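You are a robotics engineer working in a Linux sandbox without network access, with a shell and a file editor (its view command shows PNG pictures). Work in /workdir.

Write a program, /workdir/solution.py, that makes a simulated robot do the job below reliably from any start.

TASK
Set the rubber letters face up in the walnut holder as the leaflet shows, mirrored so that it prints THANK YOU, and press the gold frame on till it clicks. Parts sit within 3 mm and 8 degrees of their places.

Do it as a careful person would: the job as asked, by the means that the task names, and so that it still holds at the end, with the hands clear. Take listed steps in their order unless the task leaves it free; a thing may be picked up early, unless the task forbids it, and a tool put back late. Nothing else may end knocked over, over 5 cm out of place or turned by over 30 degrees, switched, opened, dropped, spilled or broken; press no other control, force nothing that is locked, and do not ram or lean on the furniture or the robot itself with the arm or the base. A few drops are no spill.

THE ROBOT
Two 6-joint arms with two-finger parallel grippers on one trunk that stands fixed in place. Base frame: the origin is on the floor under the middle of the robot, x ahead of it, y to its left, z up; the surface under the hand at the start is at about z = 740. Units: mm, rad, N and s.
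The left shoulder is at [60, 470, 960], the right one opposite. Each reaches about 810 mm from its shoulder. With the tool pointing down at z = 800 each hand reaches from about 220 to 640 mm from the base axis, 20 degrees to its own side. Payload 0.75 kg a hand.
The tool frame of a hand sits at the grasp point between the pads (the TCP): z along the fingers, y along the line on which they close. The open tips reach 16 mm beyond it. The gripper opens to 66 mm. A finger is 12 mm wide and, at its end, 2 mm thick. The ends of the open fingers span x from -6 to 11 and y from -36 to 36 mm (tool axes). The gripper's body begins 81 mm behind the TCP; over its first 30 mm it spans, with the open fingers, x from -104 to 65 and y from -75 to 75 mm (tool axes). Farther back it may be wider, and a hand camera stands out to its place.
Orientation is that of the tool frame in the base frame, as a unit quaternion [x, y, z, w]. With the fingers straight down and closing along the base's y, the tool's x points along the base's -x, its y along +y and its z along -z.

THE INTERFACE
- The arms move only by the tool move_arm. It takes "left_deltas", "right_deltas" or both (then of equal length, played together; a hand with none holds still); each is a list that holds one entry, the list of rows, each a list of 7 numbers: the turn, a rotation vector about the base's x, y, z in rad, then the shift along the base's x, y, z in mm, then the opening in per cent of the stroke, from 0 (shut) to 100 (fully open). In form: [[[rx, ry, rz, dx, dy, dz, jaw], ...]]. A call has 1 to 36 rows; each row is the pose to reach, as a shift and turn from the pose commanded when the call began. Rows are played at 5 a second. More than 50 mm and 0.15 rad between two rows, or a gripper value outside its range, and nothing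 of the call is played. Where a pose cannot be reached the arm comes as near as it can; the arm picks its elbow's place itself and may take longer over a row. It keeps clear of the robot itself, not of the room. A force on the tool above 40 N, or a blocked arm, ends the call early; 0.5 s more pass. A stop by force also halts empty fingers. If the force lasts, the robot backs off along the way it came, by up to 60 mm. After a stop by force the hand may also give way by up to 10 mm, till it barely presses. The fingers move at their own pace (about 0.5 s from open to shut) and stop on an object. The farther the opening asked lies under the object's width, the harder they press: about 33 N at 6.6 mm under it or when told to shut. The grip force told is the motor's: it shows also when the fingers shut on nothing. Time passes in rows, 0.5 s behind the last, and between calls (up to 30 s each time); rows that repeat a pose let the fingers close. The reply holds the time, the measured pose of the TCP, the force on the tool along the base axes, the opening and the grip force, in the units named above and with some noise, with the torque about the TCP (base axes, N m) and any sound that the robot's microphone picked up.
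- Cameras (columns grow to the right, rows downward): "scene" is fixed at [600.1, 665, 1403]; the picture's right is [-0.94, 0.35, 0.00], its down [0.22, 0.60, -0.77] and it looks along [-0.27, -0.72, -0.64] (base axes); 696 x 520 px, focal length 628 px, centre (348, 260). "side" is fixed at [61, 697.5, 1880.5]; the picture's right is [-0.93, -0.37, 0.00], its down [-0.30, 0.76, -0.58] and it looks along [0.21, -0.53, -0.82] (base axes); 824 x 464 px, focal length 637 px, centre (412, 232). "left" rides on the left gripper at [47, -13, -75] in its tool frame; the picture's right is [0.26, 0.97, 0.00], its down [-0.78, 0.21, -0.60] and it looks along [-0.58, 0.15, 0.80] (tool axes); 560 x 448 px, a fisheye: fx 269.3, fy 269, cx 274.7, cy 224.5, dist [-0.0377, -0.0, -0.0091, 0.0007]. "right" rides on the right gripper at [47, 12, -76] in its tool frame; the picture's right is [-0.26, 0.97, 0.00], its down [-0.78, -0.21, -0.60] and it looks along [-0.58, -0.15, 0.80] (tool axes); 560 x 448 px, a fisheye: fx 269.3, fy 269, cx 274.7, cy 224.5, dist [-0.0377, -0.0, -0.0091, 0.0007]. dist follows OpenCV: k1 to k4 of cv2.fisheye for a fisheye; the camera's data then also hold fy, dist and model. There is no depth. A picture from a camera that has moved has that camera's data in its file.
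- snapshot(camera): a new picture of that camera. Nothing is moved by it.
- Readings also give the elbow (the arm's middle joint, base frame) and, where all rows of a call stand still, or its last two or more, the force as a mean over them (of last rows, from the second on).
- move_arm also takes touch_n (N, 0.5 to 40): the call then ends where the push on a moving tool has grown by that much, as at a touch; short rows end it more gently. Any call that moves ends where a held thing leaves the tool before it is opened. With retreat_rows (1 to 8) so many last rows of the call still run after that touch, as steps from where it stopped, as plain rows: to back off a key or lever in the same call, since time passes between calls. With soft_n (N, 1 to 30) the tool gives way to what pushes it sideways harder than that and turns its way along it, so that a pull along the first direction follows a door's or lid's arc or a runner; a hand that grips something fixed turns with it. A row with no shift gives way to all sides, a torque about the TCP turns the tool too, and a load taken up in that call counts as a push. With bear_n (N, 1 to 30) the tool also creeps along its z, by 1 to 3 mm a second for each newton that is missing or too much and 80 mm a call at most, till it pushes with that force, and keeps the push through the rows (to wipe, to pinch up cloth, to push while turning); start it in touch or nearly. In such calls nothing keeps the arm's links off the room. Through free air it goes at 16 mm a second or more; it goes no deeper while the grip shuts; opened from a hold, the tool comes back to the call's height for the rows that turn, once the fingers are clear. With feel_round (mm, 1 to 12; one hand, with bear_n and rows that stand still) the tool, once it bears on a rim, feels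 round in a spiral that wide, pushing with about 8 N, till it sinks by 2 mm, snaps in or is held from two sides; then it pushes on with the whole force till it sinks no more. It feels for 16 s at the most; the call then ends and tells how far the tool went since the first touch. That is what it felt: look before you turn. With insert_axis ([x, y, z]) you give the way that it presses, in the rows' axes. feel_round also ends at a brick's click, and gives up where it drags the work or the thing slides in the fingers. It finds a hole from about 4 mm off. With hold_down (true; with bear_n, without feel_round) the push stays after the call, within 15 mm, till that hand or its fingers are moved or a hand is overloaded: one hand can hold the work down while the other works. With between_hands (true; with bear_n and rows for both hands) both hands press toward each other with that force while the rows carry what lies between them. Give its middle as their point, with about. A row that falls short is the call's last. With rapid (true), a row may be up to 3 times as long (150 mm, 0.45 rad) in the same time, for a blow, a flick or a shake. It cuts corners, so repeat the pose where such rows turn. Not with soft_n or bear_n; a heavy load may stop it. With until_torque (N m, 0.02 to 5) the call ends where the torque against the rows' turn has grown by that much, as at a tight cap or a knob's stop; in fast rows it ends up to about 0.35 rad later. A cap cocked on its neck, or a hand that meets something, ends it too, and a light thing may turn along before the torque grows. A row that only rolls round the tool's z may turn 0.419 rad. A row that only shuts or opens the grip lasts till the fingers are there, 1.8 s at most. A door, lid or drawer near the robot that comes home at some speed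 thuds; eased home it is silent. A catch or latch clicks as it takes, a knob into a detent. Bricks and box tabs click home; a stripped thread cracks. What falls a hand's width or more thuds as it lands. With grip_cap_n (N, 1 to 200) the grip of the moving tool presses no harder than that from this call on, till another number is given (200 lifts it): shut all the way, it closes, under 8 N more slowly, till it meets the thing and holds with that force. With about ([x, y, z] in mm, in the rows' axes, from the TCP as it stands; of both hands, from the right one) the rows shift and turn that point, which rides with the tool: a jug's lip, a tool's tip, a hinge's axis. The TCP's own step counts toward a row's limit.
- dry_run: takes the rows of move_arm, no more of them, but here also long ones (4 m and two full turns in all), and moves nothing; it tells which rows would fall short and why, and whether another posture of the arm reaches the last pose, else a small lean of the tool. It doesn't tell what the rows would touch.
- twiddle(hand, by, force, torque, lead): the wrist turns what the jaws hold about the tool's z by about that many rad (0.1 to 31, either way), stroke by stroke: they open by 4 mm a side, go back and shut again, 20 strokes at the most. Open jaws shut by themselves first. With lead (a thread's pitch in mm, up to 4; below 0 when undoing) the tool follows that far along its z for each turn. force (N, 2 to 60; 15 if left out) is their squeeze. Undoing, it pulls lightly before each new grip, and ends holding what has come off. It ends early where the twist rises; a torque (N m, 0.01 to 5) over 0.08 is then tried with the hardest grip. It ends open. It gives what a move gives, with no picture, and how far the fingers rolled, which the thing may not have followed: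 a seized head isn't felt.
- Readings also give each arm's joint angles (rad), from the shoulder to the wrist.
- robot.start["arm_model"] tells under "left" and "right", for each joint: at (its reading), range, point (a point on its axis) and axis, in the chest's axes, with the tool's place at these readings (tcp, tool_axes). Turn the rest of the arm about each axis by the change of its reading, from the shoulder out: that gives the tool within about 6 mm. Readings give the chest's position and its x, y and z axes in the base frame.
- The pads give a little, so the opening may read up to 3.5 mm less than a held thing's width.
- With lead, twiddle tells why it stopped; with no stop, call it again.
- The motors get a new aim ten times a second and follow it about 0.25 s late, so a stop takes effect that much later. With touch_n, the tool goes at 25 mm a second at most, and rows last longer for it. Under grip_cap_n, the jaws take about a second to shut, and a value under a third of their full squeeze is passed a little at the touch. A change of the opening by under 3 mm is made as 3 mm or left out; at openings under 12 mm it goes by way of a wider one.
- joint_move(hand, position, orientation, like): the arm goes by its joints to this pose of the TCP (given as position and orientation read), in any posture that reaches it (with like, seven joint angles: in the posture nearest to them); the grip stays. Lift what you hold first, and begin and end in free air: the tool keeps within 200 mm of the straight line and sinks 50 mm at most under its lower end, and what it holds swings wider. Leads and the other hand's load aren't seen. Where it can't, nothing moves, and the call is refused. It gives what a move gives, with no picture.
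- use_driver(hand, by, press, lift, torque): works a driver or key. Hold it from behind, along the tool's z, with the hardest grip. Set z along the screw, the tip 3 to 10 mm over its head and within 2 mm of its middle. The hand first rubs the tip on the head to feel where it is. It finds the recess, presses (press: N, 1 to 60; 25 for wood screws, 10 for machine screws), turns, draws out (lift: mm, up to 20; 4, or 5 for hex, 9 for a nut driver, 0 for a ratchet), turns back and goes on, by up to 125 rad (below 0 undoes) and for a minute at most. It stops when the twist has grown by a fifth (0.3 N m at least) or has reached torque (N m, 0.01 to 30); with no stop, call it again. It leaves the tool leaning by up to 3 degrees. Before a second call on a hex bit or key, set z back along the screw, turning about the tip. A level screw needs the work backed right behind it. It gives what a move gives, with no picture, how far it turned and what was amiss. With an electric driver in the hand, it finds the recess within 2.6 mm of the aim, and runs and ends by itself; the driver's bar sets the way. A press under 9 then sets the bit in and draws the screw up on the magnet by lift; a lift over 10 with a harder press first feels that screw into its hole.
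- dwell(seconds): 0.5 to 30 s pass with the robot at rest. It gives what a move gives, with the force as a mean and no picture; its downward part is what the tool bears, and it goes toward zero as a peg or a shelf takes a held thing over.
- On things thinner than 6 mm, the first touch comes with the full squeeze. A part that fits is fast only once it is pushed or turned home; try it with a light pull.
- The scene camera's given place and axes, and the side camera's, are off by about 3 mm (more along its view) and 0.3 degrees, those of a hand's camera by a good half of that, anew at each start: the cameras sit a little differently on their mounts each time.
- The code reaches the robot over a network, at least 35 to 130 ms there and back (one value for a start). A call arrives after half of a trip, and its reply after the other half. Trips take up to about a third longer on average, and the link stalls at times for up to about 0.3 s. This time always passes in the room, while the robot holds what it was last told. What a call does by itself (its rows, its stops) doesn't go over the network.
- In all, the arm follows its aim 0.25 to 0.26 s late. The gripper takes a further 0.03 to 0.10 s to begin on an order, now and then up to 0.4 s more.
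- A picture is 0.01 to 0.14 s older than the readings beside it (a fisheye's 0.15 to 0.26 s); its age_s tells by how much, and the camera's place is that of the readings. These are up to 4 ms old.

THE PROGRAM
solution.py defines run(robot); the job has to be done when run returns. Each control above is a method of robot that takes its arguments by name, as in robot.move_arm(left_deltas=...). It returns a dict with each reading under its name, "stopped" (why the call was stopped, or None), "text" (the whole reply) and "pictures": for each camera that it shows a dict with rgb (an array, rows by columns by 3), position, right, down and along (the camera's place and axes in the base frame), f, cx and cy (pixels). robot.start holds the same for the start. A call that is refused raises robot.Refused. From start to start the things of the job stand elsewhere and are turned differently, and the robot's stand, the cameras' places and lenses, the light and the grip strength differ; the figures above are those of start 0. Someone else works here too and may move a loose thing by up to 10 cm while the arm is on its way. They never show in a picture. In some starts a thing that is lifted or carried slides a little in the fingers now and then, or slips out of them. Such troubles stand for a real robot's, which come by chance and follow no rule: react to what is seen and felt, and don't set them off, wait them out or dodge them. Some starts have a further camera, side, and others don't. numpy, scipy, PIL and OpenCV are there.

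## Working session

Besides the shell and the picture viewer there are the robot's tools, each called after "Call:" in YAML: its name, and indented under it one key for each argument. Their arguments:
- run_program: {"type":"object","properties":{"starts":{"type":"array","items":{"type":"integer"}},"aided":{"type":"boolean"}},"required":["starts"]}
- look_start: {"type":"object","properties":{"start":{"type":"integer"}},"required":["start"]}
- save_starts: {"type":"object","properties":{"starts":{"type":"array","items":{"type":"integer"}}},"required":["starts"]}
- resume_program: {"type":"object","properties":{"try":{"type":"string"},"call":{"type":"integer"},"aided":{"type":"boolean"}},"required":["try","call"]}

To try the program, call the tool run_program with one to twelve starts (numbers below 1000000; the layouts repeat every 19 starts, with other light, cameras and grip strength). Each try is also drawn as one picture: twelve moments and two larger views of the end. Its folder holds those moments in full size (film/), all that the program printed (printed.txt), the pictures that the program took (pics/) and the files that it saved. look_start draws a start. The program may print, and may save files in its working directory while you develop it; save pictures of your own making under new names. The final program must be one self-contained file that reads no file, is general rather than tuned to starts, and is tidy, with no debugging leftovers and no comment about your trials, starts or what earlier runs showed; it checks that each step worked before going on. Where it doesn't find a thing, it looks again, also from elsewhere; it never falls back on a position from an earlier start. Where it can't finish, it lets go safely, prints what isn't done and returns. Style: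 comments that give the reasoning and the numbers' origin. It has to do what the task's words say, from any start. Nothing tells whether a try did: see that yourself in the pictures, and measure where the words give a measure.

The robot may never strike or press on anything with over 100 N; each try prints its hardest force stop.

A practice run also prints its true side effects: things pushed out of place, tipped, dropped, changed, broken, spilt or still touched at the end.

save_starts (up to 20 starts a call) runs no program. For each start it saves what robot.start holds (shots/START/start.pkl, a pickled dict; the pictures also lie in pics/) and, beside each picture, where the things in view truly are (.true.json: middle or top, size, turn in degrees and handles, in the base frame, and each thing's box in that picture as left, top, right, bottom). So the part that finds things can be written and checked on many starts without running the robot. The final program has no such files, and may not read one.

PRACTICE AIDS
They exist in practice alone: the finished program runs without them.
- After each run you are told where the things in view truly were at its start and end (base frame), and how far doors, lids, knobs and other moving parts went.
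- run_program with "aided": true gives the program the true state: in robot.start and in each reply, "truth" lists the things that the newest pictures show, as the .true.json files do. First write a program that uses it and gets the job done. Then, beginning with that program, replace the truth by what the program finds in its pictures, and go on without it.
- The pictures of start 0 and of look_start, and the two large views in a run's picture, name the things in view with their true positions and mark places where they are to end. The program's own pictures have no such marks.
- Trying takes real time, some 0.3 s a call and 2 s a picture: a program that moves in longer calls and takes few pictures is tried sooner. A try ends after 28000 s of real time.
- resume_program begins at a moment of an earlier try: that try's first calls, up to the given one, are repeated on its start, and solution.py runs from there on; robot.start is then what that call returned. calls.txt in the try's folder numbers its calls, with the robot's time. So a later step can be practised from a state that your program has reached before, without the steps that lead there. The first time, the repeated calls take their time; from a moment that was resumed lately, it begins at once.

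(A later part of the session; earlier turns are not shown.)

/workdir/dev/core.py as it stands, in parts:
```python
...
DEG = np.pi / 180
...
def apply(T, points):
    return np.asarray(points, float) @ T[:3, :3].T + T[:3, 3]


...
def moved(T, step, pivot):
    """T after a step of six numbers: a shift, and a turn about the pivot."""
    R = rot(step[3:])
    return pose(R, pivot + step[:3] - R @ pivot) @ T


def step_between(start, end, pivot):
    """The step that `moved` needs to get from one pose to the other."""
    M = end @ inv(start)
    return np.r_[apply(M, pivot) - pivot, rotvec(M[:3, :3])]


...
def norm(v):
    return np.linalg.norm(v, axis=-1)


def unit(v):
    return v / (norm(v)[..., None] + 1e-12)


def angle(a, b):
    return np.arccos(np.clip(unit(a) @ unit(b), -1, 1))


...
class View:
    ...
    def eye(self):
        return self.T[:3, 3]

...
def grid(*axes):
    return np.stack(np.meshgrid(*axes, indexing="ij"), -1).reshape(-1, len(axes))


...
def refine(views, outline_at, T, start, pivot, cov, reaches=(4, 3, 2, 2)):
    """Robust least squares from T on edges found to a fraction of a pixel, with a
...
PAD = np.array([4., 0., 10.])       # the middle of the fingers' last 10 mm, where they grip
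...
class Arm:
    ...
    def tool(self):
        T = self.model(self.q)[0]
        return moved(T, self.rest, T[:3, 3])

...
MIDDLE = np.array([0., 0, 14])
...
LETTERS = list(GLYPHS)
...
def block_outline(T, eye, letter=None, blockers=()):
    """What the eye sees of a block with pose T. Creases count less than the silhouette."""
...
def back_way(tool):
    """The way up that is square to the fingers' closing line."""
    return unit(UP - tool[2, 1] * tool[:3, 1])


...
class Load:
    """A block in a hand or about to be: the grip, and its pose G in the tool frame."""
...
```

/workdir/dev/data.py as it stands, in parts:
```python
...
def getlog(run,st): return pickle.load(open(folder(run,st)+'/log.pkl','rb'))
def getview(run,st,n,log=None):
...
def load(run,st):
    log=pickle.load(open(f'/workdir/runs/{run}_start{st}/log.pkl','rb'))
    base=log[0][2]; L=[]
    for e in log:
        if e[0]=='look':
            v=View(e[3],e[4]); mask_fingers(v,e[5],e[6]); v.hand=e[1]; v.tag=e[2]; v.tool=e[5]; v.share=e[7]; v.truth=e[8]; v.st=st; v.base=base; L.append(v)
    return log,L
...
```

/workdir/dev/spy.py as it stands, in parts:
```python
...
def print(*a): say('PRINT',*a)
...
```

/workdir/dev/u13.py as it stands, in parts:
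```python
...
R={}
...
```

```bash
cd /workdir/dev && cat src/p2_fit.py | sed -n 1,363p
```

```text
# ---------------------------------------------------------------- pictures

# Edges are judged on the logarithm of the colour, so that the light cancels out.
# BRIGHT parts the walnut from what is round it, WARM (red over blue) the board from
# the table, GOLD (green over blue) the frame from the board. ANY takes a change of
# colour in either sense, for the pale blocks, which stand before all of these, and
# PALE the border of what has their colour: coarser, but not misled by grain or shadow.
BRIGHT, WARM, GOLD, ANY, PALE = range(5)
FEATURES = np.array([[1 / 3, 1 / 3, 1 / 3], [1, 0, -1], [0, 1, -1]], np.float32)
CONTRAST = np.array([0.25, 0.25, 0.35, 0.10, 0.4], np.float32)    # that of a clear edge


def sample(image, uv):
    """Bilinear values of an image at any array of pixel places; zero outside it."""
    flat = uv.reshape(-1, 2).astype(np.float32)
    grid = np.r_[flat, np.zeros((1024 - len(flat) % 1024, 2), np.float32)]
    values = cv2.remap(image, grid.reshape(-1, 1024, 2), None, cv2.INTER_LINEAR)
    return values.reshape(len(grid), -1)[:len(flat)].reshape(uv.shape[:-1] + image.shape[2:])


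def blur(image, sigma):
    return cv2.GaussianBlur(image, (0, 0), sigma)


def ramp(values, zero, one):
    return np.clip((values - zero) / (one - zero), 0, 1)


def slopes(image):
    return cv2.Sobel(image, -1, 1, 0) / 8, cv2.Sobel(image, -1, 0, 1) / 8


class Lens:
    """Maps between points in a camera's frame and its pixels."""

    def __init__(self, picture):
        self.f = np.array([picture["f"], picture.get("fy", picture["f"])])
        self.centre = np.array([picture["cx"], picture["cy"]])
        self.dist = picture.get("dist")
        self.size = np.array(picture["rgb"].shape[1::-1])

    def stretch(self, theta):
        t, k = theta * theta, self.dist
        return 1 + t * (k[0] + t * (k[1] + t * (k[2] + t * k[3])))

    def pixels(self, X):
        if self.dist is None:
            return X[..., :2] / np.maximum(X[..., 2:], 1) * self.f + self.centre
        r = np.hypot(X[..., 0], X[..., 1]) + 1e-9
        theta = np.minimum(np.arctan2(r, X[..., 2]), 1.5)
        return X[..., :2] * (theta * self.stretch(theta) / r)[..., None] * self.f + self.centre

    def rays(self, uv):
        x = (np.asarray(uv, float) - self.centre) / self.f
        if self.dist is None:
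            return unit(np.concatenate([x, np.ones_like(x[..., :1])], -1))
        r = theta = norm(x)
        for _ in range(8):
            theta = r / self.stretch(theta)
        return np.concatenate([unit(x) * np.sin(theta)[..., None], np.cos(theta)[..., None]], -1)

    def frame_mask(self):
        """The pixels that show the room: a fisheye's picture is a disc."""
        mask = np.zeros(self.size[::-1], np.float32)
        mask[3:-3, 3:-3] = 1
        if self.dist is not None:
            v, u = np.indices(mask.shape)
            mask[np.hypot(u - self.centre[0], v - self.centre[1]) > self.size[0] / 2 - 9] = 0
        return mask


def camera_pose(picture):
    axes = np.array([picture["right"], picture["down"], picture["along"]]).T
    return pose(Rotation.from_matrix(axes).as_matrix(), picture["position"])


def beyond_board(points):
    return (np.abs(points[..., :2]) - BOARD).max(-1)


def local_median(colours, counts, usual):
    """For each cell of a map, the median of the colours that count within some five
    cells of it (by Weiszfeld's iteration); where there are none, the usual colour."""
    level = usual
    for _ in range(6):
        weight = counts / (norm(colours - level) + 0.03)
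        level = ((blur(colours * weight[..., None], 5) + 0.1 * usual)
                 / (blur(weight, 5) + 0.1)[..., None])
    return level


class View:
    """A picture, the pose T of its camera, and a mask of the pixels that count."""

    def __init__(self, picture, T):
        self.lens = Lens(picture)
        self.T = T
        self.rgb = picture["rgb"].astype(np.float32)
        self.log = np.log(self.rgb + 10)        # the 10 keeps the grain of black down
        self.mask = self.lens.frame_mask()
        self.placed = False         # whether the board in it has confirmed T
        self.fields = {}

    @property
    def eye(self):
        return self.T[:3, 3]

    def project(self, points):
        return self.lens.pixels((points - self.eye) @ self.T[:3, :3])

    def sees(self, points):
        return sample(self.mask, self.project(points)) > 0.99

    def on_plane(self, uv, z):
        rays = self.lens.rays(uv) @ self.T[:3, :3].T
        return self.eye + rays * ((z - self.eye[2]) / np.minimum(rays[..., 2], -1e-3))[..., None]

    def backdrops(self, colour):
        """The colour that the bare board and the bare table would have at each pixel.
        Shadows and glare change them from place to place."""
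        xs, ys = np.arange(-176, 140, 8.), np.arange(-320, 310, 8.)
        points = grid(xs, ys, [BOARD_TOP / 2]).reshape(len(xs), len(ys), 3)
        values = np.float64(sample(colour, self.project(points)))
        on = [self.sees(points) & (beyond_board(points) * side > 6) for side in (-1, 1)]
        board, table = values[on[0]], values[on[1]]
        apart = np.array([0.58, 0.22, -0.2])    # board less table, if one is out of view
        board = np.median(board if len(board) > 12 else np.r_[board, table + apart], 0)
        table = np.median(table, 0) if len(table) > 12 else board - apart
        cells = (self.coarse_places()[..., 1::-1] - [ys[0], xs[0]]) / 8
        cells = np.clip(cells, 0, [len(ys) - 1, len(xs) - 1])
        for where, usual, leeway in zip(on, (board, table), ([0.3, 0.2, 0.5], [0.12, 0.07, 0.5])):
            level = local_median(values, where & (np.abs(values - usual) < leeway).all(-1), usual)
            yield cv2.resize(sample(np.float32(level), cells), tuple(self.lens.size))

    def coarse_places(self):
        """The places on the table that every eighth pixel shows."""
        return self.on_plane(np.indices(self.lens.size // 8).T * 8 + 3.5, 0)

    def pale(self):
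        """How much each pixel has a block's colour. In red over blue, the blocks lie 0.2
        to 0.6 of the way from table to board; a glaring one outshines the table."""
        colour = blur(self.log, 0.8) @ np.float32([FEATURES[WARM], [1, -1, 0], FEATURES[BRIGHT]]).T
        board, table = self.backdrops(colour)
        scale = np.maximum(board - table, np.float32([0.2, 0.1, 1]))
        warm, red, bright = np.moveaxis((colour - table) / scale, -1, 0)
        # Well off the board the floor may show. It is as warm as a block, but redder.
        floor = ramp(beyond_board(self.coarse_places()), 20, 30)
        floor = cv2.resize(floor, tuple(self.lens.size)) * ramp(red, 0.35, 0.55)
        # Where the camera clips to white, block and table may look alike.
        glare = np.maximum(ramp(bright, 0.05, 0.11),
                           0.7 * ramp(blur(self.rgb.min(-1), 1.), 251, 254.5))
        return np.float32(np.maximum(ramp(warm, 0.08, 0.17), glare)
                          * ramp(warm, 0.76, 0.6) * (1 - floor))

    def field(self, kind, sigma):
        """Edge vectors of one kind, about 1 long on a clear edge, spread over sigma
        pixels. For ANY the angle is doubled, so that the sense drops out."""
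        if (kind, 0) not in self.fields:
            if kind == ANY:
                gx, gy = slopes(blur(self.log, 0.7))
                a, b = (gx * gx - gy * gy).mean(2), 2 * (gx * gy).mean(2)
                size = np.sqrt(np.hypot(a, b))
            else:
                a, b = slopes(blur(-self.pale if kind == PALE else self.log @ FEATURES[kind], 1.0))
                size = np.hypot(a, b)
            size = (size * 3.5 / CONTRAST[kind]) ** 2       # an edge is 3.5 pixels wide
            scale = size / (1 + size) * self.mask / (np.hypot(a, b) + 1e-9)
            self.fields[kind, 0] = np.dstack([a * scale, b * scale])
        if (kind, sigma) not in self.fields:
            spread_out = blur(self.fields[kind, 0], sigma)
            self.fields[kind, sigma] = spread_out * np.float32(np.hypot(1, sigma / 1.8))
        return self.fields[kind, sigma]


# ---------------------------------------------------------------- fitting outlines

# An outline is an array with a row for each sample along a thing's edges: the point,
# the edge's direction, the side on which the feature is higher, its kind, a weight.
POINT, ALONG, SIDE, KIND, WEIGHT = slice(0, 3), slice(3, 6), slice(6, 9), 9, 10


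def edge(a, b, side, kind, gap, weight=1., trim=1.2):
    """Samples about `gap` apart from a to b, kept `trim` away from the corners."""
    a, b = np.array(a, float), np.array(b, float)
    length = norm(b - a)
    count = max(1, round((length - 2 * trim) / gap))
    s = trim + (np.arange(count) + 0.5) / count * (length - 2 * trim)
    along = (b - a) / length
    return np.c_[a + s[:, None] * along, np.tile(np.r_[along, side, kind, weight], (count, 1))]


def carried(outline, T):
    """A thing's outline, carried to where the thing has the pose T."""
    return np.c_[apply(T, outline[:, POINT]), outline[:, ALONG] @ T[:3, :3].T,
                 outline[:, SIDE] @ T[:3, :3].T, outline[:, KIND:]]


def box_outline(low, high, eye, kind, sense, gap, foot=1., crease=0.):
    """The silhouette of a box; sense is 1 where the feature is higher outside. Its
    foot edges, and the creases under its lit top, get weights of their own."""
    ends = np.array([low, high], float)
    rows = []
    for axis in range(3):
        i, j = (axis + 1) % 3, (axis + 2) % 3
        for a, b in ((0, 0), (0, 1), (1, 0), (1, 1)):
            start, out = ends[0].copy(), np.zeros(3)
            start[i], start[j], out[i], out[j] = ends[a, i], ends[b, j], 2 * a - 1, 2 * b - 1
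            end = start.copy()
            end[axis] = high[axis]
            facing = (eye - start) * out > 0
            if facing[i] != facing[j]:
                rows.append(edge(start, end, out * sense, kind, gap,
                                 foot if out[2] < 0 else 1.))
            elif facing[i] and crease and out[2] > 0:
                rows.append(edge(start, end, UP - out, BRIGHT, gap, crease))
    return np.concatenate(rows)


def linearise(view, outline, T, pivot):
    """Pixels, their normals, their derivatives by a step of T, and pixels per mm."""
    points = apply(T, outline[:, POINT])
    uv = view.project(points)
    J = np.stack([view.project(points + d * 0.01) - uv for d in np.eye(3)], -1) / 0.01
    along = np.einsum("nij,nj->ni", J, outline[:, ALONG] @ T[:3, :3].T)
    side = np.einsum("nij,nj->ni", J, outline[:, SIDE] @ T[:3, :3].T)
    normal = unit(np.c_[along[:, 1], -along[:, 0]])
    normal *= np.where((normal * side).sum(1) < 0, -1, 1)[:, None]
    return uv, normal, np.concatenate([J, np.cross((points - pivot)[:, None], J)], -1), norm(along)


def response(view, uv, normal, kind, sigma):
    """How well the picture's edges agree with samples of one kind, from 0 to 1."""
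    if kind == ANY:
        x, y = normal[..., 0], normal[..., 1]
        normal = np.stack([x * x - y * y, 2 * x * y], -1)
    return np.maximum((sample(view.field(kind, sigma), uv) * normal).sum(-1), 0)


def search(view, outline_at, start, pivot, cov, sigmas=(8, 5, 3, 2), count=600):
    """The pose near `start` whose outline best meets the picture's edges: random
    steps drawn from cov, the best of which are bred on ever sharper edges."""
    info = np.linalg.inv(cov)
    steps, T = np.zeros((1, 6)), start
    for level, sigma in enumerate(sigmas):
        outline = outline_at(T, view.eye)
        uv, normal, J, scale = linearise(view, outline, T, pivot)
        near = np.flatnonzero((np.abs(uv - view.lens.size / 2) < view.lens.size / 2 + 15).all(1))
        if len(near) < 8:
            return T
        near = RNG.permutation(near)[:300]
        outline, uv, normal, J = outline[near], uv[near], normal[near], J[near]
        weight = outline[:, WEIGHT] * np.minimum(scale[near], 1)
        here = step_between(start, T, pivot)
        across = np.einsum("ni,nij->nj", normal, J)
        metric = across.T @ across / len(across)
        for turn, reach in enumerate((0.8, 0.8, 0.4)):
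            if level == turn == 0:
                new = RNG.multivariate_normal(np.zeros(6), cov, 5 * count)
            else:
                jitter = np.linalg.inv(2 * info + metric / (sigma * reach) ** 2)
                new = (steps[RNG.integers(len(steps), size=count)]
                       + RNG.normal(size=(count, 6)) @ np.linalg.cholesky(jitter).T)
            steps = np.r_[steps, new]
            score = -0.5 * np.einsum("ni,ij,nj->n", steps, info, steps)
            for kind in np.unique(outline[:, KIND]).astype(int):
                i = outline[:, KIND] == kind
                shift = ((steps - here) @ J[i].reshape(-1, 6).T).reshape(len(steps), -1, 2)
                score += response(view, uv[i] + shift, normal[i], kind, sigma) @ weight[i]
            steps = steps[np.argsort(-score)[:20]]
        T = moved(start, steps[0], pivot)
    return T


def agreement(view, outline, R, places, sigma):
    """For each place, the weight of the outline, turned by R, that meets an edge there."""
    points = (outline[:, POINT] @ R.T) + places[:, None]
    uv = view.project(points)
    along = view.project(points + outline[:, ALONG] @ R.T) - uv
    side = view.project(points + outline[:, SIDE] @ R.T) - uv
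    normal = unit(along[..., ::-1] * [1, -1])
    normal *= np.sign((normal * side).sum(-1))[..., None]
    weight = outline[:, WEIGHT] * np.minimum(norm(along), 1)
    kinds = outline[:, KIND]
    return sum((response(view, uv[:, kinds == kind], normal[:, kinds == kind], int(kind), sigma)
                * weight[:, kinds == kind]).sum(1) for kind in np.unique(kinds))


def grid(*axes):
    return np.stack(np.meshgrid(*axes, indexing="ij"), -1).reshape(-1, len(axes))


def sweep(views, outline, places, yaws, sigma, count=4):
    """The level poses, of all these, at which an outline fits best: at most one for
    each yaw, the best first."""
    best = []
    for yaw in yaws:
        score = sum(agreement(view, outline, rz(yaw), places, sigma) for view in views)
        best.append((score.max(), pose(rz(yaw), places[score.argmax()])))
    return [T for _, T in sorted(best, key=lambda pair: -pair[0])[:count]]


def find_edges(view, uv, normal, kinds, reach):
    """Offset along each normal to the nearest fitting edge, and its clarity (0 to 1)."""
    t = np.arange(-reach - 1.5, reach + 1.6, 0.5)
    along = np.c_[-normal[:, 1], normal[:, 0]]
    profile = sum(sample(view.rgb, (uv + s * along)[:, None] + t[:, None] * normal[:, None])
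                  for s in (-1.2, 0, 1.2)) / 3
    log = np.log(profile + 10)
    change = log[:, 4:] - log[:, :-4]
    signed = np.einsum("ntc,nc->nt", change, FEATURES[np.minimum(kinds, GOLD)])
    signed = np.where((kinds == ANY)[:, None], norm(change) / 3 ** 0.5, signed)
    clarity = np.tanh(1.5 * signed / CONTRAST[kinds][:, None])
    # The blur mixes plain colours, not logarithms: the edge lies at their steepest.
    steep, t = norm(profile[:, 4:] - profile[:, :-4]), t[2:-2]
    peak = (steep[:, 1:-1] >= steep[:, :-2]) & (steep[:, 1:-1] > steep[:, 2:])
    merit = np.where(peak, (clarity * np.exp(-0.5 * (t / reach) ** 2))[:, 1:-1], -1)
    rows, best = np.arange(len(uv)), merit.argmax(1) + 1
    a, b, c = (steep[rows, best + k] for k in (-1, 0, 1))
    good = merit.max(1) > 0.15
    offset = np.where(good, t[best] + 0.25 * (a - c) / np.minimum(a - 2 * b + c, -1e-6), 0)
    good &= sample(view.mask, uv + normal * offset[:, None]) > 0.99
    return offset, np.where(good, clarity[rows, best], 0)


class Fit:
    """A fitted pose T; `info` is what the pictures tell about a step from it, `seen`
    the weight of the outline in view and `share` the part of that found there."""

    def __init__(self, T, info, seen, share):
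        self.T, self.info, self.seen, self.share = T, info, seen, share


def refine(views, outline_at, T, start, pivot, cov, reaches=(4, 3, 2, 2)):
    """Robust least squares from T on edges found to a fraction of a pixel, with a
    prior of covariance cov about `start`."""
    prior = np.linalg.inv(cov)
    for reach in reaches:
        parts = []
        for view in views:
            outline = outline_at(T, view.eye)
            outline = outline[view.sees(apply(T, outline[:, POINT]))]
            if len(outline):
                uv, normal, J, scale = linearise(view, outline, T, pivot)
                offset, clarity = find_edges(view, uv, normal, outline[:, KIND].astype(int), reach)
                parts.append(np.c_[np.einsum("ni,nij->nj", normal, J), offset, clarity,
                                   outline[:, WEIGHT] * np.minimum(scale, 1)])
        if not parts:
            return Fit(T, np.zeros((6, 6)), 0., 0.)
        rows = np.concatenate(parts)
        A, (offset, clarity, weight) = rows[:, :6], rows[:, 6:].T
        pull, step = prior @ step_between(start, T, pivot), np.zeros(6)
        for _ in range(5):
            agree = clarity / (1 + ((offset - A @ step) / (0.4 * reach)) ** 2) ** 2
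            weighted = A.T * (agree * weight)
            step = np.linalg.solve(weighted @ A + prior, weighted @ offset - pull)
        T = moved(T, step, pivot)
    return Fit(T, weighted @ A, weight.sum(), agree @ weight / (weight.sum() + 1e-9))


def fit_outline(view, outline_at, start, pivot, cov, sigmas=(8, 5, 3, 2), count=300):
    T = search(view, outline_at, start, pivot, cov, sigmas, count)
    return refine([view], outline_at, T, start, pivot, cov)
```

```bash
cd /workdir/dev && cat src/p6_blocks.py && cat src/p9_plan.py && cat spy.py
```

```text
# ---------------------------------------------------------------- the letter blocks

# A block's frame lies under its foot, with z toward the rubber and y to the letter's top.
FOOT = np.array([[-9., -12, 0], [9, 12, 16]])
HEAD = np.array([[-8.9, -8.95, 16], [8.9, 8.95, 26.5]])
BLOCK_TOP = 28.                     # the letter stands 1.5 mm proud of the head
MIDDLE = np.array([0., 0, 14])
CORNERS = np.array([[x, y, z] for part in (FOOT, HEAD + [[0, 0, 0], [0, 0, 1.5]])
                    for x in part[:, 0] for y in part[:, 1] for z in part[:, 2]])
HALF_TURN = pose(rz(np.pi))


def arc(a, b, start, end, y=0.):
    t = np.linspace(start, end, 1 + abs(end - start) // 15) * DEG
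    return np.c_[a * np.cos(t), y + b * np.sin(t)].tolist()


def mirrored(half):
    return half + [[-x, y] for x, y in half[::-1]]


# The faces in the leaflet's order from right to left, traced from close pictures:
# polygons that run anticlockwise round the black.
GLYPHS = {
    "T": [mirrored([[1.5, -6.3], [1.5, 3.95], [5.45, 3.95], [5.45, 6.3]])],
    "H": [mirrored([[2.5, -0.8], [2.5, -6.3], [5.45, -6.3], [5.45, 6.3], [2.5, 6.3],
                    [2.5, 1.6]])],
    "A": [mirrored([[2.25, -3.1], [3.3, -6.3], [6.2, -6.3], [1.5, 6.3]]),
          [[0, 2.6], [1.3, -0.8], [-1.3, -0.8]]],
    "N": [[[-5.4, -6.3], [-2.3, -6.3], [2.75, 1.7], [2.75, -6.3], [5.4, -6.3], [5.4, 6.3],
           [2.3, 6.3], [-2.75, -1.7], [-2.75, 6.3], [-5.4, 6.3]]],
    "K": [[[5.35, -6.3], [5.35, 6.3], [2.5, 6.3], [2.5, 1.3], [-2.7, 6.3], [-6, 6.3],
           [-0.8, 0.8], [-6.4, -6.3], [-3.1, -6.3], [1.1, -1], [2.5, -2.2], [2.5, -6.3]]],
    "leaf": [[[-3.1, 6.3], [-5.1, 2.8], [-4.9, 1.4], [-6.6, -0.2], [-4.8, -2.8], [-4.5, -4.1],
              [-0.8, -4.9], [-0.4, -7.7], [0.6, -7.7], [0.6, -4.2], [1.5, -3.5], [4.6, -2.7],
              [6.4, 1.7], [4.7, 2.3], [4.6, 3.8], [3, 5.5], [0.7, 4.5], [-0.5, 5.6]]],
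    "Y": [mirrored([[1.5, -6.3], [1.5, -0.9], [5.8, 6.3], [2.7, 6.3], [0.1, 1.7]])],
    "O": [arc(6.5, 6.5, 0, 345), arc(3.45, 4.1, 345, 0)],
    "U": [arc(5.55, 5.2, 180, 360, -1.2) + [[5.55, 6.3], [2.75, 6.3]]
          + arc(2.75, 2.75, 360, 180, -1.2) + [[-2.75, 6.3], [-5.55, 6.3]]],
}
LETTERS = list(GLYPHS)
EITHER_WAY = ("N", "O")             # the same after a half turn


@functools.lru_cache(None)
def glyph_edges(letter):
    rows = []
    for polygon in GLYPHS[letter]:
        corners = np.c_[polygon, np.full(len(polygon), BLOCK_TOP)]
        for a, b in zip(corners, np.roll(corners, -1, 0)):
            if norm(b - a) > 1.2:
                out = np.cross(unit(b - a), UP)         # the tracing took in 0.12 mm of blur
                rows.append(edge(a - 0.12 * out, b - 0.12 * out, out, BRIGHT, 1.5, 0.7, 0.5))
    return np.concatenate(rows)


def body_edges():
    """Samples on all edges of a block, with the normals of the two faces that meet there."""
    profile = np.array([[12, 0], [12, 16], [8.95, 16], [8.95, 26.5]])
    profile = np.r_[profile, profile[::-1] * [-1, 1]]
    ring = [np.c_[np.full(8, x), profile] for x in (-8.95, 8.95)]
    after = np.roll(ring[0], -1, 0)
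    faces = np.cross(unit(after - ring[0]), [1, 0, 0])
    rows = []
    for k in range(8):
        parts = [(ring[0][k], ring[1][k], faces[k - 1])]
        parts += [(r[k], r[(k + 1) % 8], np.array([x, 0, 0])) for r, x in zip(ring, (-1, 1))]
        for a, b, face in parts:
            e = edge(a, b, face + faces[k], ANY, 2.5, trim=0.8)
            rows.append(np.c_[e, np.tile(np.r_[face, faces[k]], (len(e), 1))])
    return np.concatenate(rows)


BODY_EDGES = body_edges()


def block_boxes(T=None, grow=0.):
    return [box(FOOT[0] - grow, FOOT[1] + grow, T), box(HEAD[0] - grow, HEAD[1] + grow, T)]


def glyph_outline(letter, eye):
    """The raised letter shows its base on the eye's side and its top on the other."""
    glyph = glyph_edges(letter).copy()
    glyph[glyph[:, SIDE] @ eye > 0, 2] = HEAD[1, 2]
    return glyph


def block_outline(T, eye, letter=None, blockers=()):
    """What the eye sees of a block with pose T. Creases count less than the silhouette."""
    own = apply(inv(T), eye)
    to_eye = own - BODY_EDGES[:, POINT]
    facing = sum((to_eye * BODY_EDGES[:, k:k + 3]).sum(1) > 0 for k in (11, 14))
    outline = BODY_EDGES[facing > 0, :11]
    outline[:, WEIGHT] = np.where(facing[facing > 0] == 1, 1, 0.3)
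    outline = outline[~hidden(outline[:, POINT], own, block_boxes(grow=-0.15))]
    if letter and unit(own - BLOCK_TOP * UP)[2] > 0.35:
        outline = np.r_[outline, glyph_outline(letter, own)]
    return outline[~hidden(apply(T, outline[:, POINT]), eye, blockers)]


def seat(slot):
    """A block's pose in its pocket: the letter's top points away from the robot."""
    return pose(rz(-np.pi / 2), pocket_place(slot) - POCKET_DEPTH * UP)


def seated_outline(slot, eye):
    """A block in its pocket. It has play there, so it counts less than a pocket's rim."""
    T = seat(slot)
    outline = carried(block_outline(T, eye, LETTERS[slot])[::2], T)
    outline[:, WEIGHT] *= 0.35
    return outline


def seated_glyph(slot, eye):
    T = seat(slot)
    return carried(glyph_outline(LETTERS[slot], apply(inv(T), eye)), T)


def seated_boxes(slots, grow=0.):
    return [part for slot in slots for part in block_boxes(seat(slot), grow)]
# ---------------------------------------------------------------- planning

DOWN = np.diag([-1., 1, -1])        # the tool pointing straight down
TIPS = np.array([[-1, 0, 15.7], [10, 0, 15.7]])
HOVER = 28.                         # the hand looks from this far above a grip
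MOST_TILT = 56 * DEG                # beyond it, the gripper's body meets the table


class Grip:
    """A way to hold a thing: the tool's pose in the thing's frame, and the width held.
    The fingers close along `across`, tilted about it from the thing's own downward,
    and their tips pass the point by `depth`."""

    def __init__(self, across, side, tilt, point, width, depth=3.7, room=14):
        down = np.array([1, 0, 0]) if across[2] else -UP
        z, y = rot(np.multiply(across, tilt)) @ down, np.multiply(across, side)
        R = np.c_[np.cross(y, z), y, z]
        self.tool = pose(R, point - R @ [PAD[0], 0, TIPS[0, 2] - depth])
        self.tilt, self.width = abs(tilt), width
        self.opening = min(width + room, STROKE)


def top_grip(across, side, tilt, point, width):
    """A grip whose lowest fingertip, not its pads' middle, is as high as the point."""
    grip = Grip(across, side, tilt, np.array(point, float), width)
    grip.tool[2, 3] += point[2] - apply(grip.tool, TIPS)[:, 2].min()
    return grip


# Only the head, across the holder, can be held while a block goes into its pocket. The
# tips stay 3.5 mm above the foot's shoulders, or the board, as the arm may land 3 mm low.
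LEANS = [(side, tilt * DEG) for side in (1, -1) for tilt in range(-48, 49, 8)]
HEAD_GRIPS = [top_grip([0, 1, 0], *lean, [0, 0, FOOT[1, 2] + 3.5], 18.) for lean in LEANS]
BLOCK_GRIPS = HEAD_GRIPS + [
    Grip(across, side, tilt * DEG, height * UP, width)
    for across, height, width in (([1, 0, 0], 14, 18.), ([0, 1, 0], 9, 24.))
    for side in (1, -1) for tilt in range(-180, 180, 9)]
# For a block that lies against something: by its ends too, shallower, and less open.
TIGHT_GRIPS = [
    Grip(across, side, tilt * DEG, height * UP, width, depth, 9)
    for across, height, width in (([1, 0, 0], 6, 18.), ([1, 0, 0], 14, 18.), ([1, 0, 0], 22, 18.),
                                  ([0, 1, 0], 7, 24.), ([0, 1, 0], 26, 18.), ([0, 0, 1], 14, 28.))
    for side in (1, -1) for tilt in range(-180, 180, 15) for depth in (2, -3)]

# The frame is held across its skirt, and pressed by a fingertip on each of its rails.
FRAME_GRIPS = [top_grip([1, 0, 0], *lean, [0, y, 3.5], 2 * FRAME[0])
               for lean in LEANS for y in range(-60, 61, 15)]
# With both fingertips in its window it can be dragged, where no finger gets round it.
DRAG_GRIPS = [top_grip([0, 1, 0], *lean, [0, y, 6], STROKE) for lean in LEANS for y in (-25, 0, 25)]
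PRESS_OPENING = FRAME[0] + WINDOW[0] - 3
PRESS_POSES = [FRAME_SEAT @ top_grip([1, 0, 0], *lean, FRAME_HEIGHT * UP, 0).tool
               for lean in LEANS]


def back_way(tool):
    """The way up that is square to the fingers' closing line."""
    return unit(UP - tool[2, 1] * tool[:3, 1])


def effort(arm, tool, opening, solids, squeeze=0.):
    """How awkward a tool pose is for the arm; infinite if it cannot come down onto it."""
    tilt = np.arccos(np.clip(-tool[2, 2], -1, 1))
    above = shifted(tool, back_way(tool) * HOVER)
    if tilt > MOST_TILT or not (arm.reaches(tool, 0.05) and arm.reaches(above, 0.03)):
        return np.inf
    gap = clearance(tool, opening, solids) + squeeze
    if gap < 0 or clearance(above, opening, solids) + squeeze < 0:
        return np.inf
    q = arm.joints(tool)
    return ((tilt / 0.7) ** 2 + ramp(gap, 3, 0) + ramp(q[2], 0.9, 0.5) + ramp(q[4], 0.7, 0.3)
            + ramp(abs(q[5]), 2.5, 3) + ramp(abs(q[3]), 1, 1.5)
            + 2 * ramp(gap_to_bar(arm.hand, q), 15, 0))


class Hop:
    """One pick and place: the arm, its grip, and the pose that the thing is to get."""

    def __init__(self, cost, arm, grip, target, final):
        self.cost, self.arm, self.grip, self.target, self.final = cost, arm, grip, target, final


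def cheapest(hops):
    hop = min(hops, key=lambda hop: hop.cost, default=None)
    return hop if hop and hop.cost < np.inf else None


class Planner:
    """Finds the next hop for a block. Chance has a say in the costs, the more the
    oftener it was not got hold of, so that a hop that failed is not simply repeated."""

    def __init__(self, scene, arms, block, grips=(), squeeze=0.):
        self.scene, self.arms, self.block, self.squeeze = scene, arms, block, squeeze
        self.solids = scene.solids(block)
        self.chance = 0.2 + scene.misses(block)
        self.holds = sorted(self.ways_to_hold(block.T, grips), key=lambda hold: hold[0])

    def effort(self, arm, T, grip):
        return effort(arm, T @ grip.tool, grip.opening, self.solids, self.squeeze)

    def ways_to_hold(self, T, grips):
        ways = [(self.effort(arm, T, grip) + self.chance * RNG.random(), arm, grip)
                for arm in self.arms for grip in grips]
        return [way for way in ways if way[0] < np.inf]

    def seatings(self):
        """The ways in which the block can be held in its pocket; they count double."""
        T = seat(LETTERS.index(self.block.letter))
        return [Hop(2 * cost, arm, grip, target, True)
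                for target in ([T, T @ HALF_TURN] if self.block.letter in EITHER_WAY else [T])
                for cost, arm, grip in self.ways_to_hold(target, HEAD_GRIPS)]

    def direct(self, T):
        return cheapest(Hop(hop.cost + self.effort(hop.arm, T, hop.grip), hop.arm, hop.grip,
                            hop.target, True) for hop in self.seatings)

    def free_spots(self, count=6):
        """Free places on the board, best where both arms reach: midway between them."""
        middle = self.arms[0].base[1, 3]
        spots = grid([-92., -72, -56], np.arange(-240., 241, 20), [BOARD_TOP])
        room = distances(spots + 10 * UP, [HOLDER_BOX] + self.scene.things(self.block))
        cost = (np.abs(spots[:, 1] - middle) / 60 + (spots[:, 0] + 92) / 60
                + 2 * ramp(room, 45, 25) + 0.2 * RNG.random(len(spots)))
        chosen = []
        for i in np.argsort(cost):
            if room[i] > 25 and all(norm(spots[i] - spot) > 35 for _, spot in chosen):
                chosen.append((cost[i], spots[i]))
        return chosen[:count] + chosen[count::3]

    def via(self, tilts, onward):
        """The best hop to a free spot, to rest there with one of these tilts; `onward`
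        tells what it costs to go on from such a pose. Let go with a lean of up to 18
        degrees, half of what would tip it over, a block rocks into its rest."""
        best = None
        for spot_cost, spot in self.free_spots():
            for R in (rz(yaw * DEG) @ tilt for tilt in tilts for yaw in range(0, 360, 30)):
                # The tool's tilt is quick to reckon, so it serves to sort the options.
                options = [(cost + (angle(-UP, leaning @ grip.tool[:3, 2]) / 0.7) ** 2,
                            cost, arm, grip, leaning)
                           for held, arm, grip in self.holds if abs(R[2] @ grip.tool[:3, 1]) < 0.1
                           for lean in (0, -9, 9, -18, 18)
                           for cost in [held + (lean / 14) ** 2]
                           for leaning in [R @ rot(grip.tool[:3, 1] * lean * DEG)]]
                rest = None
                for least, cost, arm, grip, leaning in sorted(options, key=lambda o: o[0])[:40]:
                    if best and spot_cost + least + (rest or 0) > best.cost:
                        break
                    T = pose(leaning, set_down(leaning, spot[None], [BOARD_BOX])[0])
                    cost += self.effort(arm, T, grip)
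                    if cost < np.inf:
                        if rest is None:
                            rest = onward(pose(R, set_down(R, spot[None], [BOARD_BOX])[0]))
                        best = cheapest([Hop(spot_cost + cost + rest, arm, grip, T, False),
                                         *([best] if best else [])])
                        if rest == np.inf:
                            break
        return best

    def next_hop(self):
        """Into the pocket if that can be done; else onto a spot from which it can; else
        upright to where both arms reach; else onto its side, ready to be stood up; else
        out into the open as it is."""
        def to_pocket(T):
            hop = self.direct(T)
            return hop.cost if hop else np.inf

        def to_upright(T):
            grips = [grip for grip in BLOCK_GRIPS if 35 * DEG < grip.tilt < 50 * DEG]
            return min((way[0] for way in self.ways_to_hold(T, grips)), default=np.inf)

        hop = None
        if self.block.letter:
            hop = self.direct(self.block.T)
            if hop is None or hop.cost > 4:
                other = self.via(RESTING[:1], to_pocket)
                if other and (hop is None or other.cost + 2 < hop.cost):
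                    hop = other
        sides = [turn(way * np.pi / 2) for turn in (rx, ry) for way in (1, -1)]
        return (hop or self.via(RESTING[:1], lambda T: 0) or self.via(sides, to_upright)
                or self.via([RESTING[1], *sides], lambda T: 0))


def viewpoints(arm, point, distance, solids):
    """Tool poses whose camera has the point at this distance, just above the fingers
    in its picture, each with the direction in which it sees the point."""
    ray = arm.mount[:3, :3] @ [0, -np.sin(22 * DEG), np.cos(22 * DEG)]
    found = []
    for R in (rz(yaw * DEG) @ ry(tilt * DEG) @ DOWN
              for yaw in range(0, 360, 15) for tilt in (0, -14, -28)):
        tool = pose(R, point - R @ (ray * distance + arm.mount[:3, 3]))
        if arm.reaches(tool, 0.15) and clearance(tool, STROKE, solids) > 12:
            found.append((tool, R @ ray))
    return found
import pickle, traceback, time, builtins
np.set_printoptions(precision=1, suppress=True, linewidth=200)
LOG=[]; SPY=None
OUT=open('out.txt','w')
def say(*a): builtins.print(SPY.n if SPY else 0,*a,file=OUT,flush=True)
def print(*a): say('PRINT',*a)
NAMES=dict(zip(LETTERS,['letter t block','letter h block','letter a block','letter n block','letter k block','maple leaf block','letter y block','letter o block','letter u block']))
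class Spy:
    def __init__(s,r): s.r=r; s.start=r.start; s.Refused=r.Refused; s.truth={}; s.take(r.start); s.n=0
    def take(s,o):
        for t in o.get('truth') or []: s.truth[t['name']]=t
    def __getattr__(s,n):
        def f(**k):
            o=getattr(s.r,n)(**k); s.take(o); s.last=o; s.n+=1
            for l in o.get('text','').split('\n'):
                if any(w in l.lower() for w in ('sound','click','thud','heard','short')): say('   SOUND',l[:200])
            if o.get('stopped'): say('   STOPPED',str(o['stopped'])[:200])
            return o
        return f
def wrap(cls,name,after=None,before=None):
    old=getattr(cls,name) if isinstance(cls,type) else cls[name]
    def new(*a,**k):
        b=before(*a,**k) if before else None
        r=old(*a,**k)
        if after: after(r,b,*a,**k)
        return r
    if isinstance(cls,type): setattr(cls,name,new)
    else: cls[name]=new
def ps(T): return f"{apply(T,MIDDLE).round()} z{T[:3,2].round(2).tolist()} yaw{np.arctan2(T[1,0],T[0,0])/DEG:.0f}"
def ds(a,b,p):
    d=step_between(a,b,p); return f"{d[:3]} {d[3:]/DEG}"
def after_look(v,b,job,arm):
    v.n=SPY.n
    LOG.append(('look',SPY.n,arm.hand,v.T,arm.tool,arm.width,v.placed,arm.q,job.load and job.load.G,dict(SPY.truth),set(job.scene.seated),job.scene.frame,job.scene.leaflet,[(k.letter,k.T) for k in job.scene.blocks]))
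    d=norm(step_between(b,arm.tool,apply(b,PAD))[:3])
    if not v.placed or d>2.5: say('     look',arm.hand,'placed' if v.placed else 'NOT PLACED','%.1f'%d)
wrap(Job,'look',after_look,lambda job,arm:arm.tool)
def after_rebuild(r,t,sc,views):
    say('scene %.0fs'%(time.process_time()-t),'views',len(views),'seated',sorted(sc.seated),'frame',sc.frame is not None and sc.frame[:3,3],'leaflet',sc.leaflet is not None and sc.leaflet[:2,3],'doubt',[p[:2].tolist() for p in sc.doubtful],'|',' '.join(str(b.letter) if b.T[2,2]>.98 else f'{b.letter}:{ps(b.T)}' for b in sc.blocks))
wrap(Scene,'rebuild',after_rebuild,lambda *a:time.process_time())
wrap(globals(),'find_lying',lambda r,b,views,p,*a:say('     lying',[getattr(v,'n',0) for v in views],p,'%.2f'%r[1],r[0].letter,ps(r[0].T)))
wrap(Planner,'next_hop',lambda h,t,pl:say('plan',pl.block.letter,ps(pl.block.T),'%.0fs'%(time.process_time()-t),'holds',len(pl.holds),*([] if h is None else ['->',h.arm.hand,'w%d'%h.grip.width,'tilts %.0f %.0f'%tuple(np.arccos(-(T@h.grip.tool)[2,2])/DEG for T in (pl.block.T,h.target)),'cost %.1f'%h.cost,'SEAT' if h.final else ps(h.target)])),lambda *a:time.process_time())
wrap(Job,'pick',lambda r,b,job,arm,load,T,bl,w:say('  picked: calls',SPY.n-b,'grip',ds(inv(load.grip.tool),job.load.G,PAD),'w',arm.width),lambda *a:SPY.n)
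wrap(Arm,'set_jaw',lambda r,b,arm,w: w==0 and not 15.5<arm.width<18 and say('     shut on',arm.width))
wrap(Job,'look_at_load',lambda r,b,job,arm:say('  load',ds(b,job.load.G,PAD)),lambda job,arm:job.load.G)
wrap(Job,'feed',lambda r,b,job,arm,target,f:say('  feed','%.1f feigned %.1f'%(r,f),'ok' if r>7 else 'False','calls',SPY.n-b,'at',(arm.tool@job.load.G-target)[:3,3],'F',np.array(arm.reply[arm.hand+'_force'])),lambda *a:SPY.n)
def after_play(way,b,arm,goals,hold=1):
    LOG.append(('play',SPY.n,arm.hand,b,np.array(goals),arm.aim,arm.q,arm.tool,arm.reply[arm.hand+'_force']))
wrap(Arm,'play',after_play,lambda arm,*a,**k:arm.q.copy())
def after_jaw(r,b,arm,w):
    if w==0: LOG.append(('jaw',SPY.n,arm.hand,arm.tool,arm.width))
wrap(Arm,'set_jaw',after_jaw)
def truth_of(name):
    t=[x for k,x in SPY.truth.items() if name in k]; h=[x for k,x in SPY.truth.items() if 'holder' in k]
    return (np.array(t[0]['centre'])-[*h[0]['centre'][:2],740],t[0].get('tilt'),t[0].get('foot_top_z')) if t and h else ''
wrap(Job,'look_at_frame',lambda r,b,job,arm:say('  frame h %.1f'%r,apply(arm.tool@job.load.G,[0,0,7]),rotvec((arm.tool@job.load.G)[:3,:3]@(rz(0) if (arm.tool@job.load.G)[0,0]>0 else rz(np.pi)))/DEG,'true',*truth_of('frame')))
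wrap(Arm,'push',lambda r,b,arm,p,n:say('  push',n,apply(arm.tool,p),arm.reply[arm.hand+'_force']))
wrap(Job,'press_frame',lambda r,b,job:say('pressed',SPY.n-b),lambda job:SPY.n)
wrap(Job,'drag_frame',lambda r,b,job:say('dragged',*truth_of('frame')))
wrap(Job,'lay_frame',lambda r,b,job:say('laid',job.scene.frame[:3,3],'%.1f'%frame_height(job.scene.frame)))
wrap(Job,'check_holder',lambda r,b,job:say('holder',job.missing(),job.scene.frame is not None and (job.scene.frame[:3,3],round(frame_height(job.scene.frame),1))))
go=run
def run(robot):
    global SPY
    SPY=Spy(robot)
    if robot.start['time']>5 and SPY.truth:
        def init(s,old=Scene.__init__):
            old(s); s.seated={k for k,l in enumerate(LETTERS) if abs(SPY.truth.get(NAMES[l],{'centre':[0,0,0]})['centre'][2]-782)<2}
        Scene.__init__=init
    try: go(SPY)
    except Exception: say(traceback.format_exc()); builtins.print('EXC')
    finally: say('END cpu %.0f'%time.process_time()); pickle.dump(LOG,open('log.pkl','wb'))
```

```bash
cd /workdir/dev && cat > /tmp/q.py <<'E'
from data import *
log=getlog('031',225)
v=getview('031',225,129,log)
for k,t in v.truth.items():
    if 'letter o' in k or 'holder' in k or 'board' in k: print(k,t)
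E
python3 /tmp/q.py 2>&1 | cut -c1-500; PYTHONPATH=. python3 /tmp/q.py | cut -c1-500; grep -n -A32 "plan O" ../runs/031_start225/out.txt | cut -c1-150 | head -50
```

```text
Traceback (most recent call last):
  File "/tmp/q.py", line 1, in <module>
    from data import *
ModuleNotFoundError: No module named 'data'
33:121 plan O [ -81. -158.   25.] z[-0.0, -0.0, 1.0] yaw15 0s holds 55 -> right w18 tilts 32 32 cost 2.5 SEAT
34-127   picked: calls 6 grip [ 1.1  0.  -0.3] [-0. -0.  0.] w 16.8
35-129   load [ 0.6 -0.1 -2.3] [ 0.5 -6.5 -0.2]
36-131   load [-0.1  0.   0.1] [ 0.3 -0.2  0.1]
37-142   feed -1.8 feigned 0.0 False calls 11 at [ 1.7  2.6 13.8] F [1.9 0.3 7.9]
38-145   load [-0.1 -0.   0.2] [0.2 0.7 0.1]
39-156   feed -1.5 feigned 0.0 False calls 11 at [ 0.9  0.8 13.5] F [ -9.3 -10.2  10.5]
40-159   load [ 0.1  0.  -0.3] [ 0.2 -1.7  0.1]
41-169   feed -0.9 feigned 0.0 False calls 10 at [ 0.1  0.6 12.9] F [-2.4 -3.8 10.6]
42-172   load [ 0. -0.  0.] [0.2 0.7 0.2]
43-183   feed -1.0 feigned 0.0 False calls 11 at [ 0.   0.8 13. ] F [ 1.1 -0.7 10.7]
44-186   load [ 0.  -0.  -0.1] [ 0.1 -0.5  0.3]
45-194   feed -1.7 feigned 0.0 False calls 8 at [ 1.2  2.8 13.7] F [-6.  -6.6  6.7]
46-197   load [-0.  0.  0.] [ 0.4  0.4 -0.1]
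47-208   feed -1.7 feigned 0.0 False calls 11 at [ 0.5  1.2 13.7] F [ 4.2  1.5 11.5]
48-209 PRINT Looking again: O does not go into its pocket.
49-237      lying [220, 218, 235] [-142. -127.   11.] 1.37 None [-146. -123.   10.] z[-0.95, 0.33, -0.0] yaw-82
50-237      lying [235, 237, 222] [-34. 299.  11.] 1.23 None [-31. 303.  10.] z[0.15, 0.99, 0.01] yaw71
51-237      lying [224, 222, 218] [  83. -301.   11.] 1.24 None [  82. -300.    9.] z[0.04, -1.0, 0.0] yaw-7
52-237      lying [220, 231, 222] [-91.  -1.  21.] 1.41 O [-87.  -1.  25.] z[0.01, -0.01, 1.0] yaw1
53-237 scene 21s views 10 seated [3, 4, 5, 6] frame [91.1 28.6  9.6] leaflet [150.9  78.8] doubt [] | U None:[-146. -123.   10.] z[-0.95, 0.33, -0.0] 
54:237 plan O [-87.  -1.  25.] z[0.01, -0.01, 1.0] yaw1 0s holds 78 -> left w18 tilts 8 8 cost 0.2 SEAT
55-242   picked: calls 5 grip [-0.3  0.  -2.5] [ 0. -0. -0.] w 16.8
56-244   load [-0.5  0.3  0.2] [ 0.   0.4 -0. ]
57-246   load [-0.1  0.1 -0. ] [ 0.1  0.2 -0.1]
58-252   feed 11.4 feigned 0.0 ok calls 6 at [-0.5  0.4  0.6] F [-0.6  1.8  4. ]
59-255 plan U [-117.   88.   25.] z[0.0, 0.0, 1.0] yaw-3 0s holds 61 -> left w18 tilts 0 0 cost 0.1 SEAT
60-260   picked: calls 5 grip [-0.5  0.  -1.6] [ 0. -0. -0.] w 16.8
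61-263   load [0.7 0.5 0.4] [-0.2  0.1 -0.2]
62-265   load [ 0.1  0.  -0.3] [ 0.5 -0.1 -0. ]
63-271   feed 11.4 feigned 0.0 ok calls 6 at [ 0.8 -0.5  0.6] F [ 0.9 -1.1  6.3]
64-282      lying [282, 279, 277] [-145.7 -122.6   10. ] 1.28 None [-146. -123.    9.] z[-0.94, 0.33, 0.0] yaw83
65-290      look left NOT PLACED 0.0
66-290      lying [285, 290, 288] [-31.5 302.7   9.7] 1.40 None [-31. 303.  10.] z[0.13, 0.99, 0.0] yaw146
67-298      lying [298, 295, 293] [  81.8 -300.5    8.8] 1.31 None [  82. -300.    9.] z[0.03, -1.0, 0.0] yaw1
68-298 plan None [-146. -123.    9.] z[-0.94, 0.33, 0.0] yaw83 0s holds 20 -> right w18 tilts 42 39 cost 2.9 [-92.  20.  25.] z[0.16, 0.0, 0.99] yaw0
69-301      look right placed 3.3
70-304   picked: calls 6 grip [ 0.1  0.  -1.2] [ 0.  -0.3  0. ] w 16.8
71-307   load [-0.8  0.1 -0.3] [-0.2  0.8  0. ]
72-311 plan A [-94.  20.  24.] z[-0.0, 0.0, 1.0] yaw1 0s holds 79 -> right w18 tilts 0 0 cost 0.6 SEAT
73-320   picked: calls 9 grip [ 0.2 -0.   1.4] [ 0.  0. -0.] w 16.8
74-322   load [ 0.3 -0.4 -0.2] [0.2 0.5 0.1]
75-324   load [ 0.1 -0.  -0.3] [-0.2 -0.2  0.2]
76-330   feed 11.7 feigned 0.0 ok calls 6 at [0.3 0.  0.3] F [ 7.4  6.9 10.3]
77-333 plan None [-31. 303.  10.] z[0.13, 0.99, 0.0] yaw146 0s holds 23 -> left w18 tilts 42 39 cost 2.7 [-92.  20.  25.] z[0.16, 0.0, 0.99] yaw0
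78-339   picked: calls 6 grip [-0.5  0.  -1.2] [ 0.  -0.1 -0. ] w 16.8
79-341   load [-1.   0.1 -0.7] [-0.1  0.4 -0.2]
80-345 plan T [-94.  18.  24.] z[-0.0, -0.01, 1.0] yaw0 0s holds 82 -> right w18 tilts 0 0 cost 0.3 SEAT
81-351   picked: calls 6 grip [ 0.9  0.  -1.2] [0. 0. 0.] w 16.8
82-353   load [-0.4 -0.4 -0.5] [ 0.2  0.6 -0.1]Traceback (most recent call last):
  File "/tmp/q.py", line 1, in <module>
    from data import *
  File "/workdir/dev/data.py", line 1, in <module>
    from core import *
  File "/workdir/dev/core.py", line 10, in <module>
    import cv2
ModuleNotFoundError: No module named 'cv2'
```

```bash
cd /workdir/dev && cat > heldb.py <<'E'
"""All multi-start fits of held blocks, with the truth."""
import sys,os; os.environ['OMP_NUM_THREADS']=os.environ['OPENBLAS_NUM_THREADS']='1'
from data import *
import multiprocessing
cv2.setNumThreads(1)
NAMES=dict(zip(['letter t block','letter h block','letter a block','letter n block','letter k block','maple leaf block','letter y block','letter o block','letter u block'],LETTERS))
def one(d):
    run,st=d.split('/')[-2].split('_start'); out=[]
    try: log=getlog(run,st)
    except Exception: return out
    prev=None
    for e in log:
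        if e[0]=='jaw': prev=None
        if e[0]=='look' and len(e)>13 and e[8] is not None and 8<e[5]<30 and e[9]:
            first=prev is None; prev=e
            if not first: continue
            try: v=getview(run,st,e[1],log)
            except Exception as x: continue
            T=v.tool@v.G; pivot=apply(v.tool,PAD); across,up=v.tool[:3,1],back_way(v.tool)
            bl={k:t for k,t in v.truth.items() if k in NAMES}
            h=[t for k,t in v.truth.items() if 'holder' in k][0]
            c=apply(T,MIDDLE)
            name=min(bl,key=lambda k:norm(np.array(bl[k]['centre'])-[*h['centre'][:2],740]-c))
            t=bl[name]
            if norm(np.array(t['centre'])-[*h['centre'][:2],740]-c)>25: continue
            letter=NAMES[name] if T[2,2]>0.9 else None
            axes=np.kron(np.eye(2),np.c_[across,np.cross(up,across),up]); cov=axes@Load.PLAY@axes.T
            slides=grid([0],[-3,0,3],[-9,-6,-3,0,3],[-Load.TURN,0,Load.TURN],[0],[0])
            rows=[]
            for s in slides:
                S=moved(T,axes@s,pivot)
                f=refine([v],lambda T,eye:block_outline(T,eye,letter),S,S,pivot,cov)
                rows.append([*s[1:4],*(step_between(T,f.T,pivot)@axes)[:4],f.share,f.seen,np.arccos(f.T[2,2]),apply(f.T,MIDDLE)[2]])
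            sight=angle(unit(v.eye-c),T[:3,2])
            out.append(dict(run=run,st=st,n=e[1],letter=NAMES[name],rows=np.array(rows),truth=t,T=T,sight=sight,width=e[5],tilt=np.arccos(-v.tool[2,2])))
    return out
if __name__=='__main__':
    D=[d for d in sorted(glob.glob('/workdir/runs/*/log.pkl')) if int(d.split('/')[-2][:3]) in (23,24,26,30,31)]
    print(len(D))
    with multiprocessing.Pool(2) as p: R=[x for r in p.map(one,D,1) for x in r]
    pickle.dump(R,open('/tmp/heldb.pkl','wb')); print(len(R)); print(R[0]['truth'])
E
time python3 heldb.py
```

```text
24
287
{'name': 'letter t block', 'centre': [328.0, 14.0, 791.0], 'size': [18.0, 24.0, 28.0], 'yaw': -30.0, 'tilt': 1, 'foot_top_z': [776.0, 805.0]}
real	0m20.783s
user	0m38.050s
sys	0m0.676s
```

```bash
cd /workdir/dev && cat > heldb2.py <<'E'
from data import *
R=pickle.load(open('/tmp/heldb.pkl','rb'))
def pick(r,kt=0.01):
    A=r['rows']; m=A[:,7]-0.01*(2*abs(A[:,4])+np.maximum(-A[:,5],3*A[:,5]))-kt*abs(A[:,6])/DEG
    return A[m.argmax()]
if __name__=='__main__':
  for r in R:
    a=pick(r); tt=r['truth'].get('tilt',0); prior=np.arccos(r['T'][2,2])/DEG
    if abs(a[6])>3*DEG or abs(tt-prior)>3.5 or abs(a[5])>3.5:
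        A=r['rows']; z=A[abs(A[:,6])<2.5*DEG]
        print(r['run'],r['st'],r['n'],r['letter'],'w%.0f'%r['width'],'sight %.0f'%(r['sight']/DEG),'true',tt,'prior %.0f fit %.0f'%(prior,a[9]/DEG),'| al %.1f rise %.1f turn %.1f share %.2f'%(a[4],a[5],a[6]/DEG,a[7]),'unturned %.2f'%(z[:,7].max() if len(z) else 0))
  S=np.array([(r['sight']/DEG,pick(r)[7],abs(pick(r)[6])/DEG) for r in R if r['T'][2,2]>0.98])
  for a,b in ((0,5),(5,10),(10,15),(15,20),(20,30),(30,40),(40,90)):
    m=(S[:,0]>=a)&(S[:,0]<b)
    if m.any(): print(a,b,m.sum(),'share',np.percentile(S[m,1],[0,50]),'turn',np.percentile(S[m,2],[50,90,100]))
E
python3 heldb2.py
```

```text
026 210 73 A w17 sight 25 true 1 prior 0 fit 1 | al 0.4 rise -3.6 turn -0.7 share 0.70 unturned 0.70
026 210 245 U w23 sight 75 true 90 prior 90 fit 94 | al 0.2 rise -0.3 turn -4.0 share 0.56 unturned 0.52
030 215 159 O w17 sight 9 true 0 prior 0 fit 3 | al -1.9 rise 0.9 turn -3.4 share 0.70 unturned 0.67
030 217 70 H w17 sight 25 true 2 prior 0 fit 2 | al -0.1 rise -5.8 turn -1.6 share 0.84 unturned 0.84
031 225 129 O w17 sight 8 true 0 prior 0 fit 7 | al -0.7 rise 2.3 turn -6.5 share 0.77 unturned 0.60
031 227 210 U w17 sight 6 true 1 prior 0 fit 9 | al -0.6 rise -2.8 turn -9.6 share 0.73 unturned 0.66
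031 227 362 A w17 sight 67 true 9 prior 9 fit 6 | al 1.5 rise 0.3 turn -3.1 share 0.70 unturned 0.67
031 229 201 U w23 sight 75 true 89 prior 90 fit 95 | al 0.3 rise -0.6 turn -4.7 share 0.64 unturned 0.53
5 10 21 share [0.63 0.71] turn [0.6  3.39 9.61]
10 15 19 share [0.66 0.7 ] turn [0.7  1.16 2.25]
15 20 61 share [0.6  0.71] turn [0.69 1.53 2.1 ]
20 30 102 share [0.56 0.75] turn [0.49 1.02 2.26]
30 40 41 share [0.61 0.74] turn [0.72 1.07 2.  ]
40 90 14 share [0.67 0.72] turn [0.51 1.88 3.15]
```

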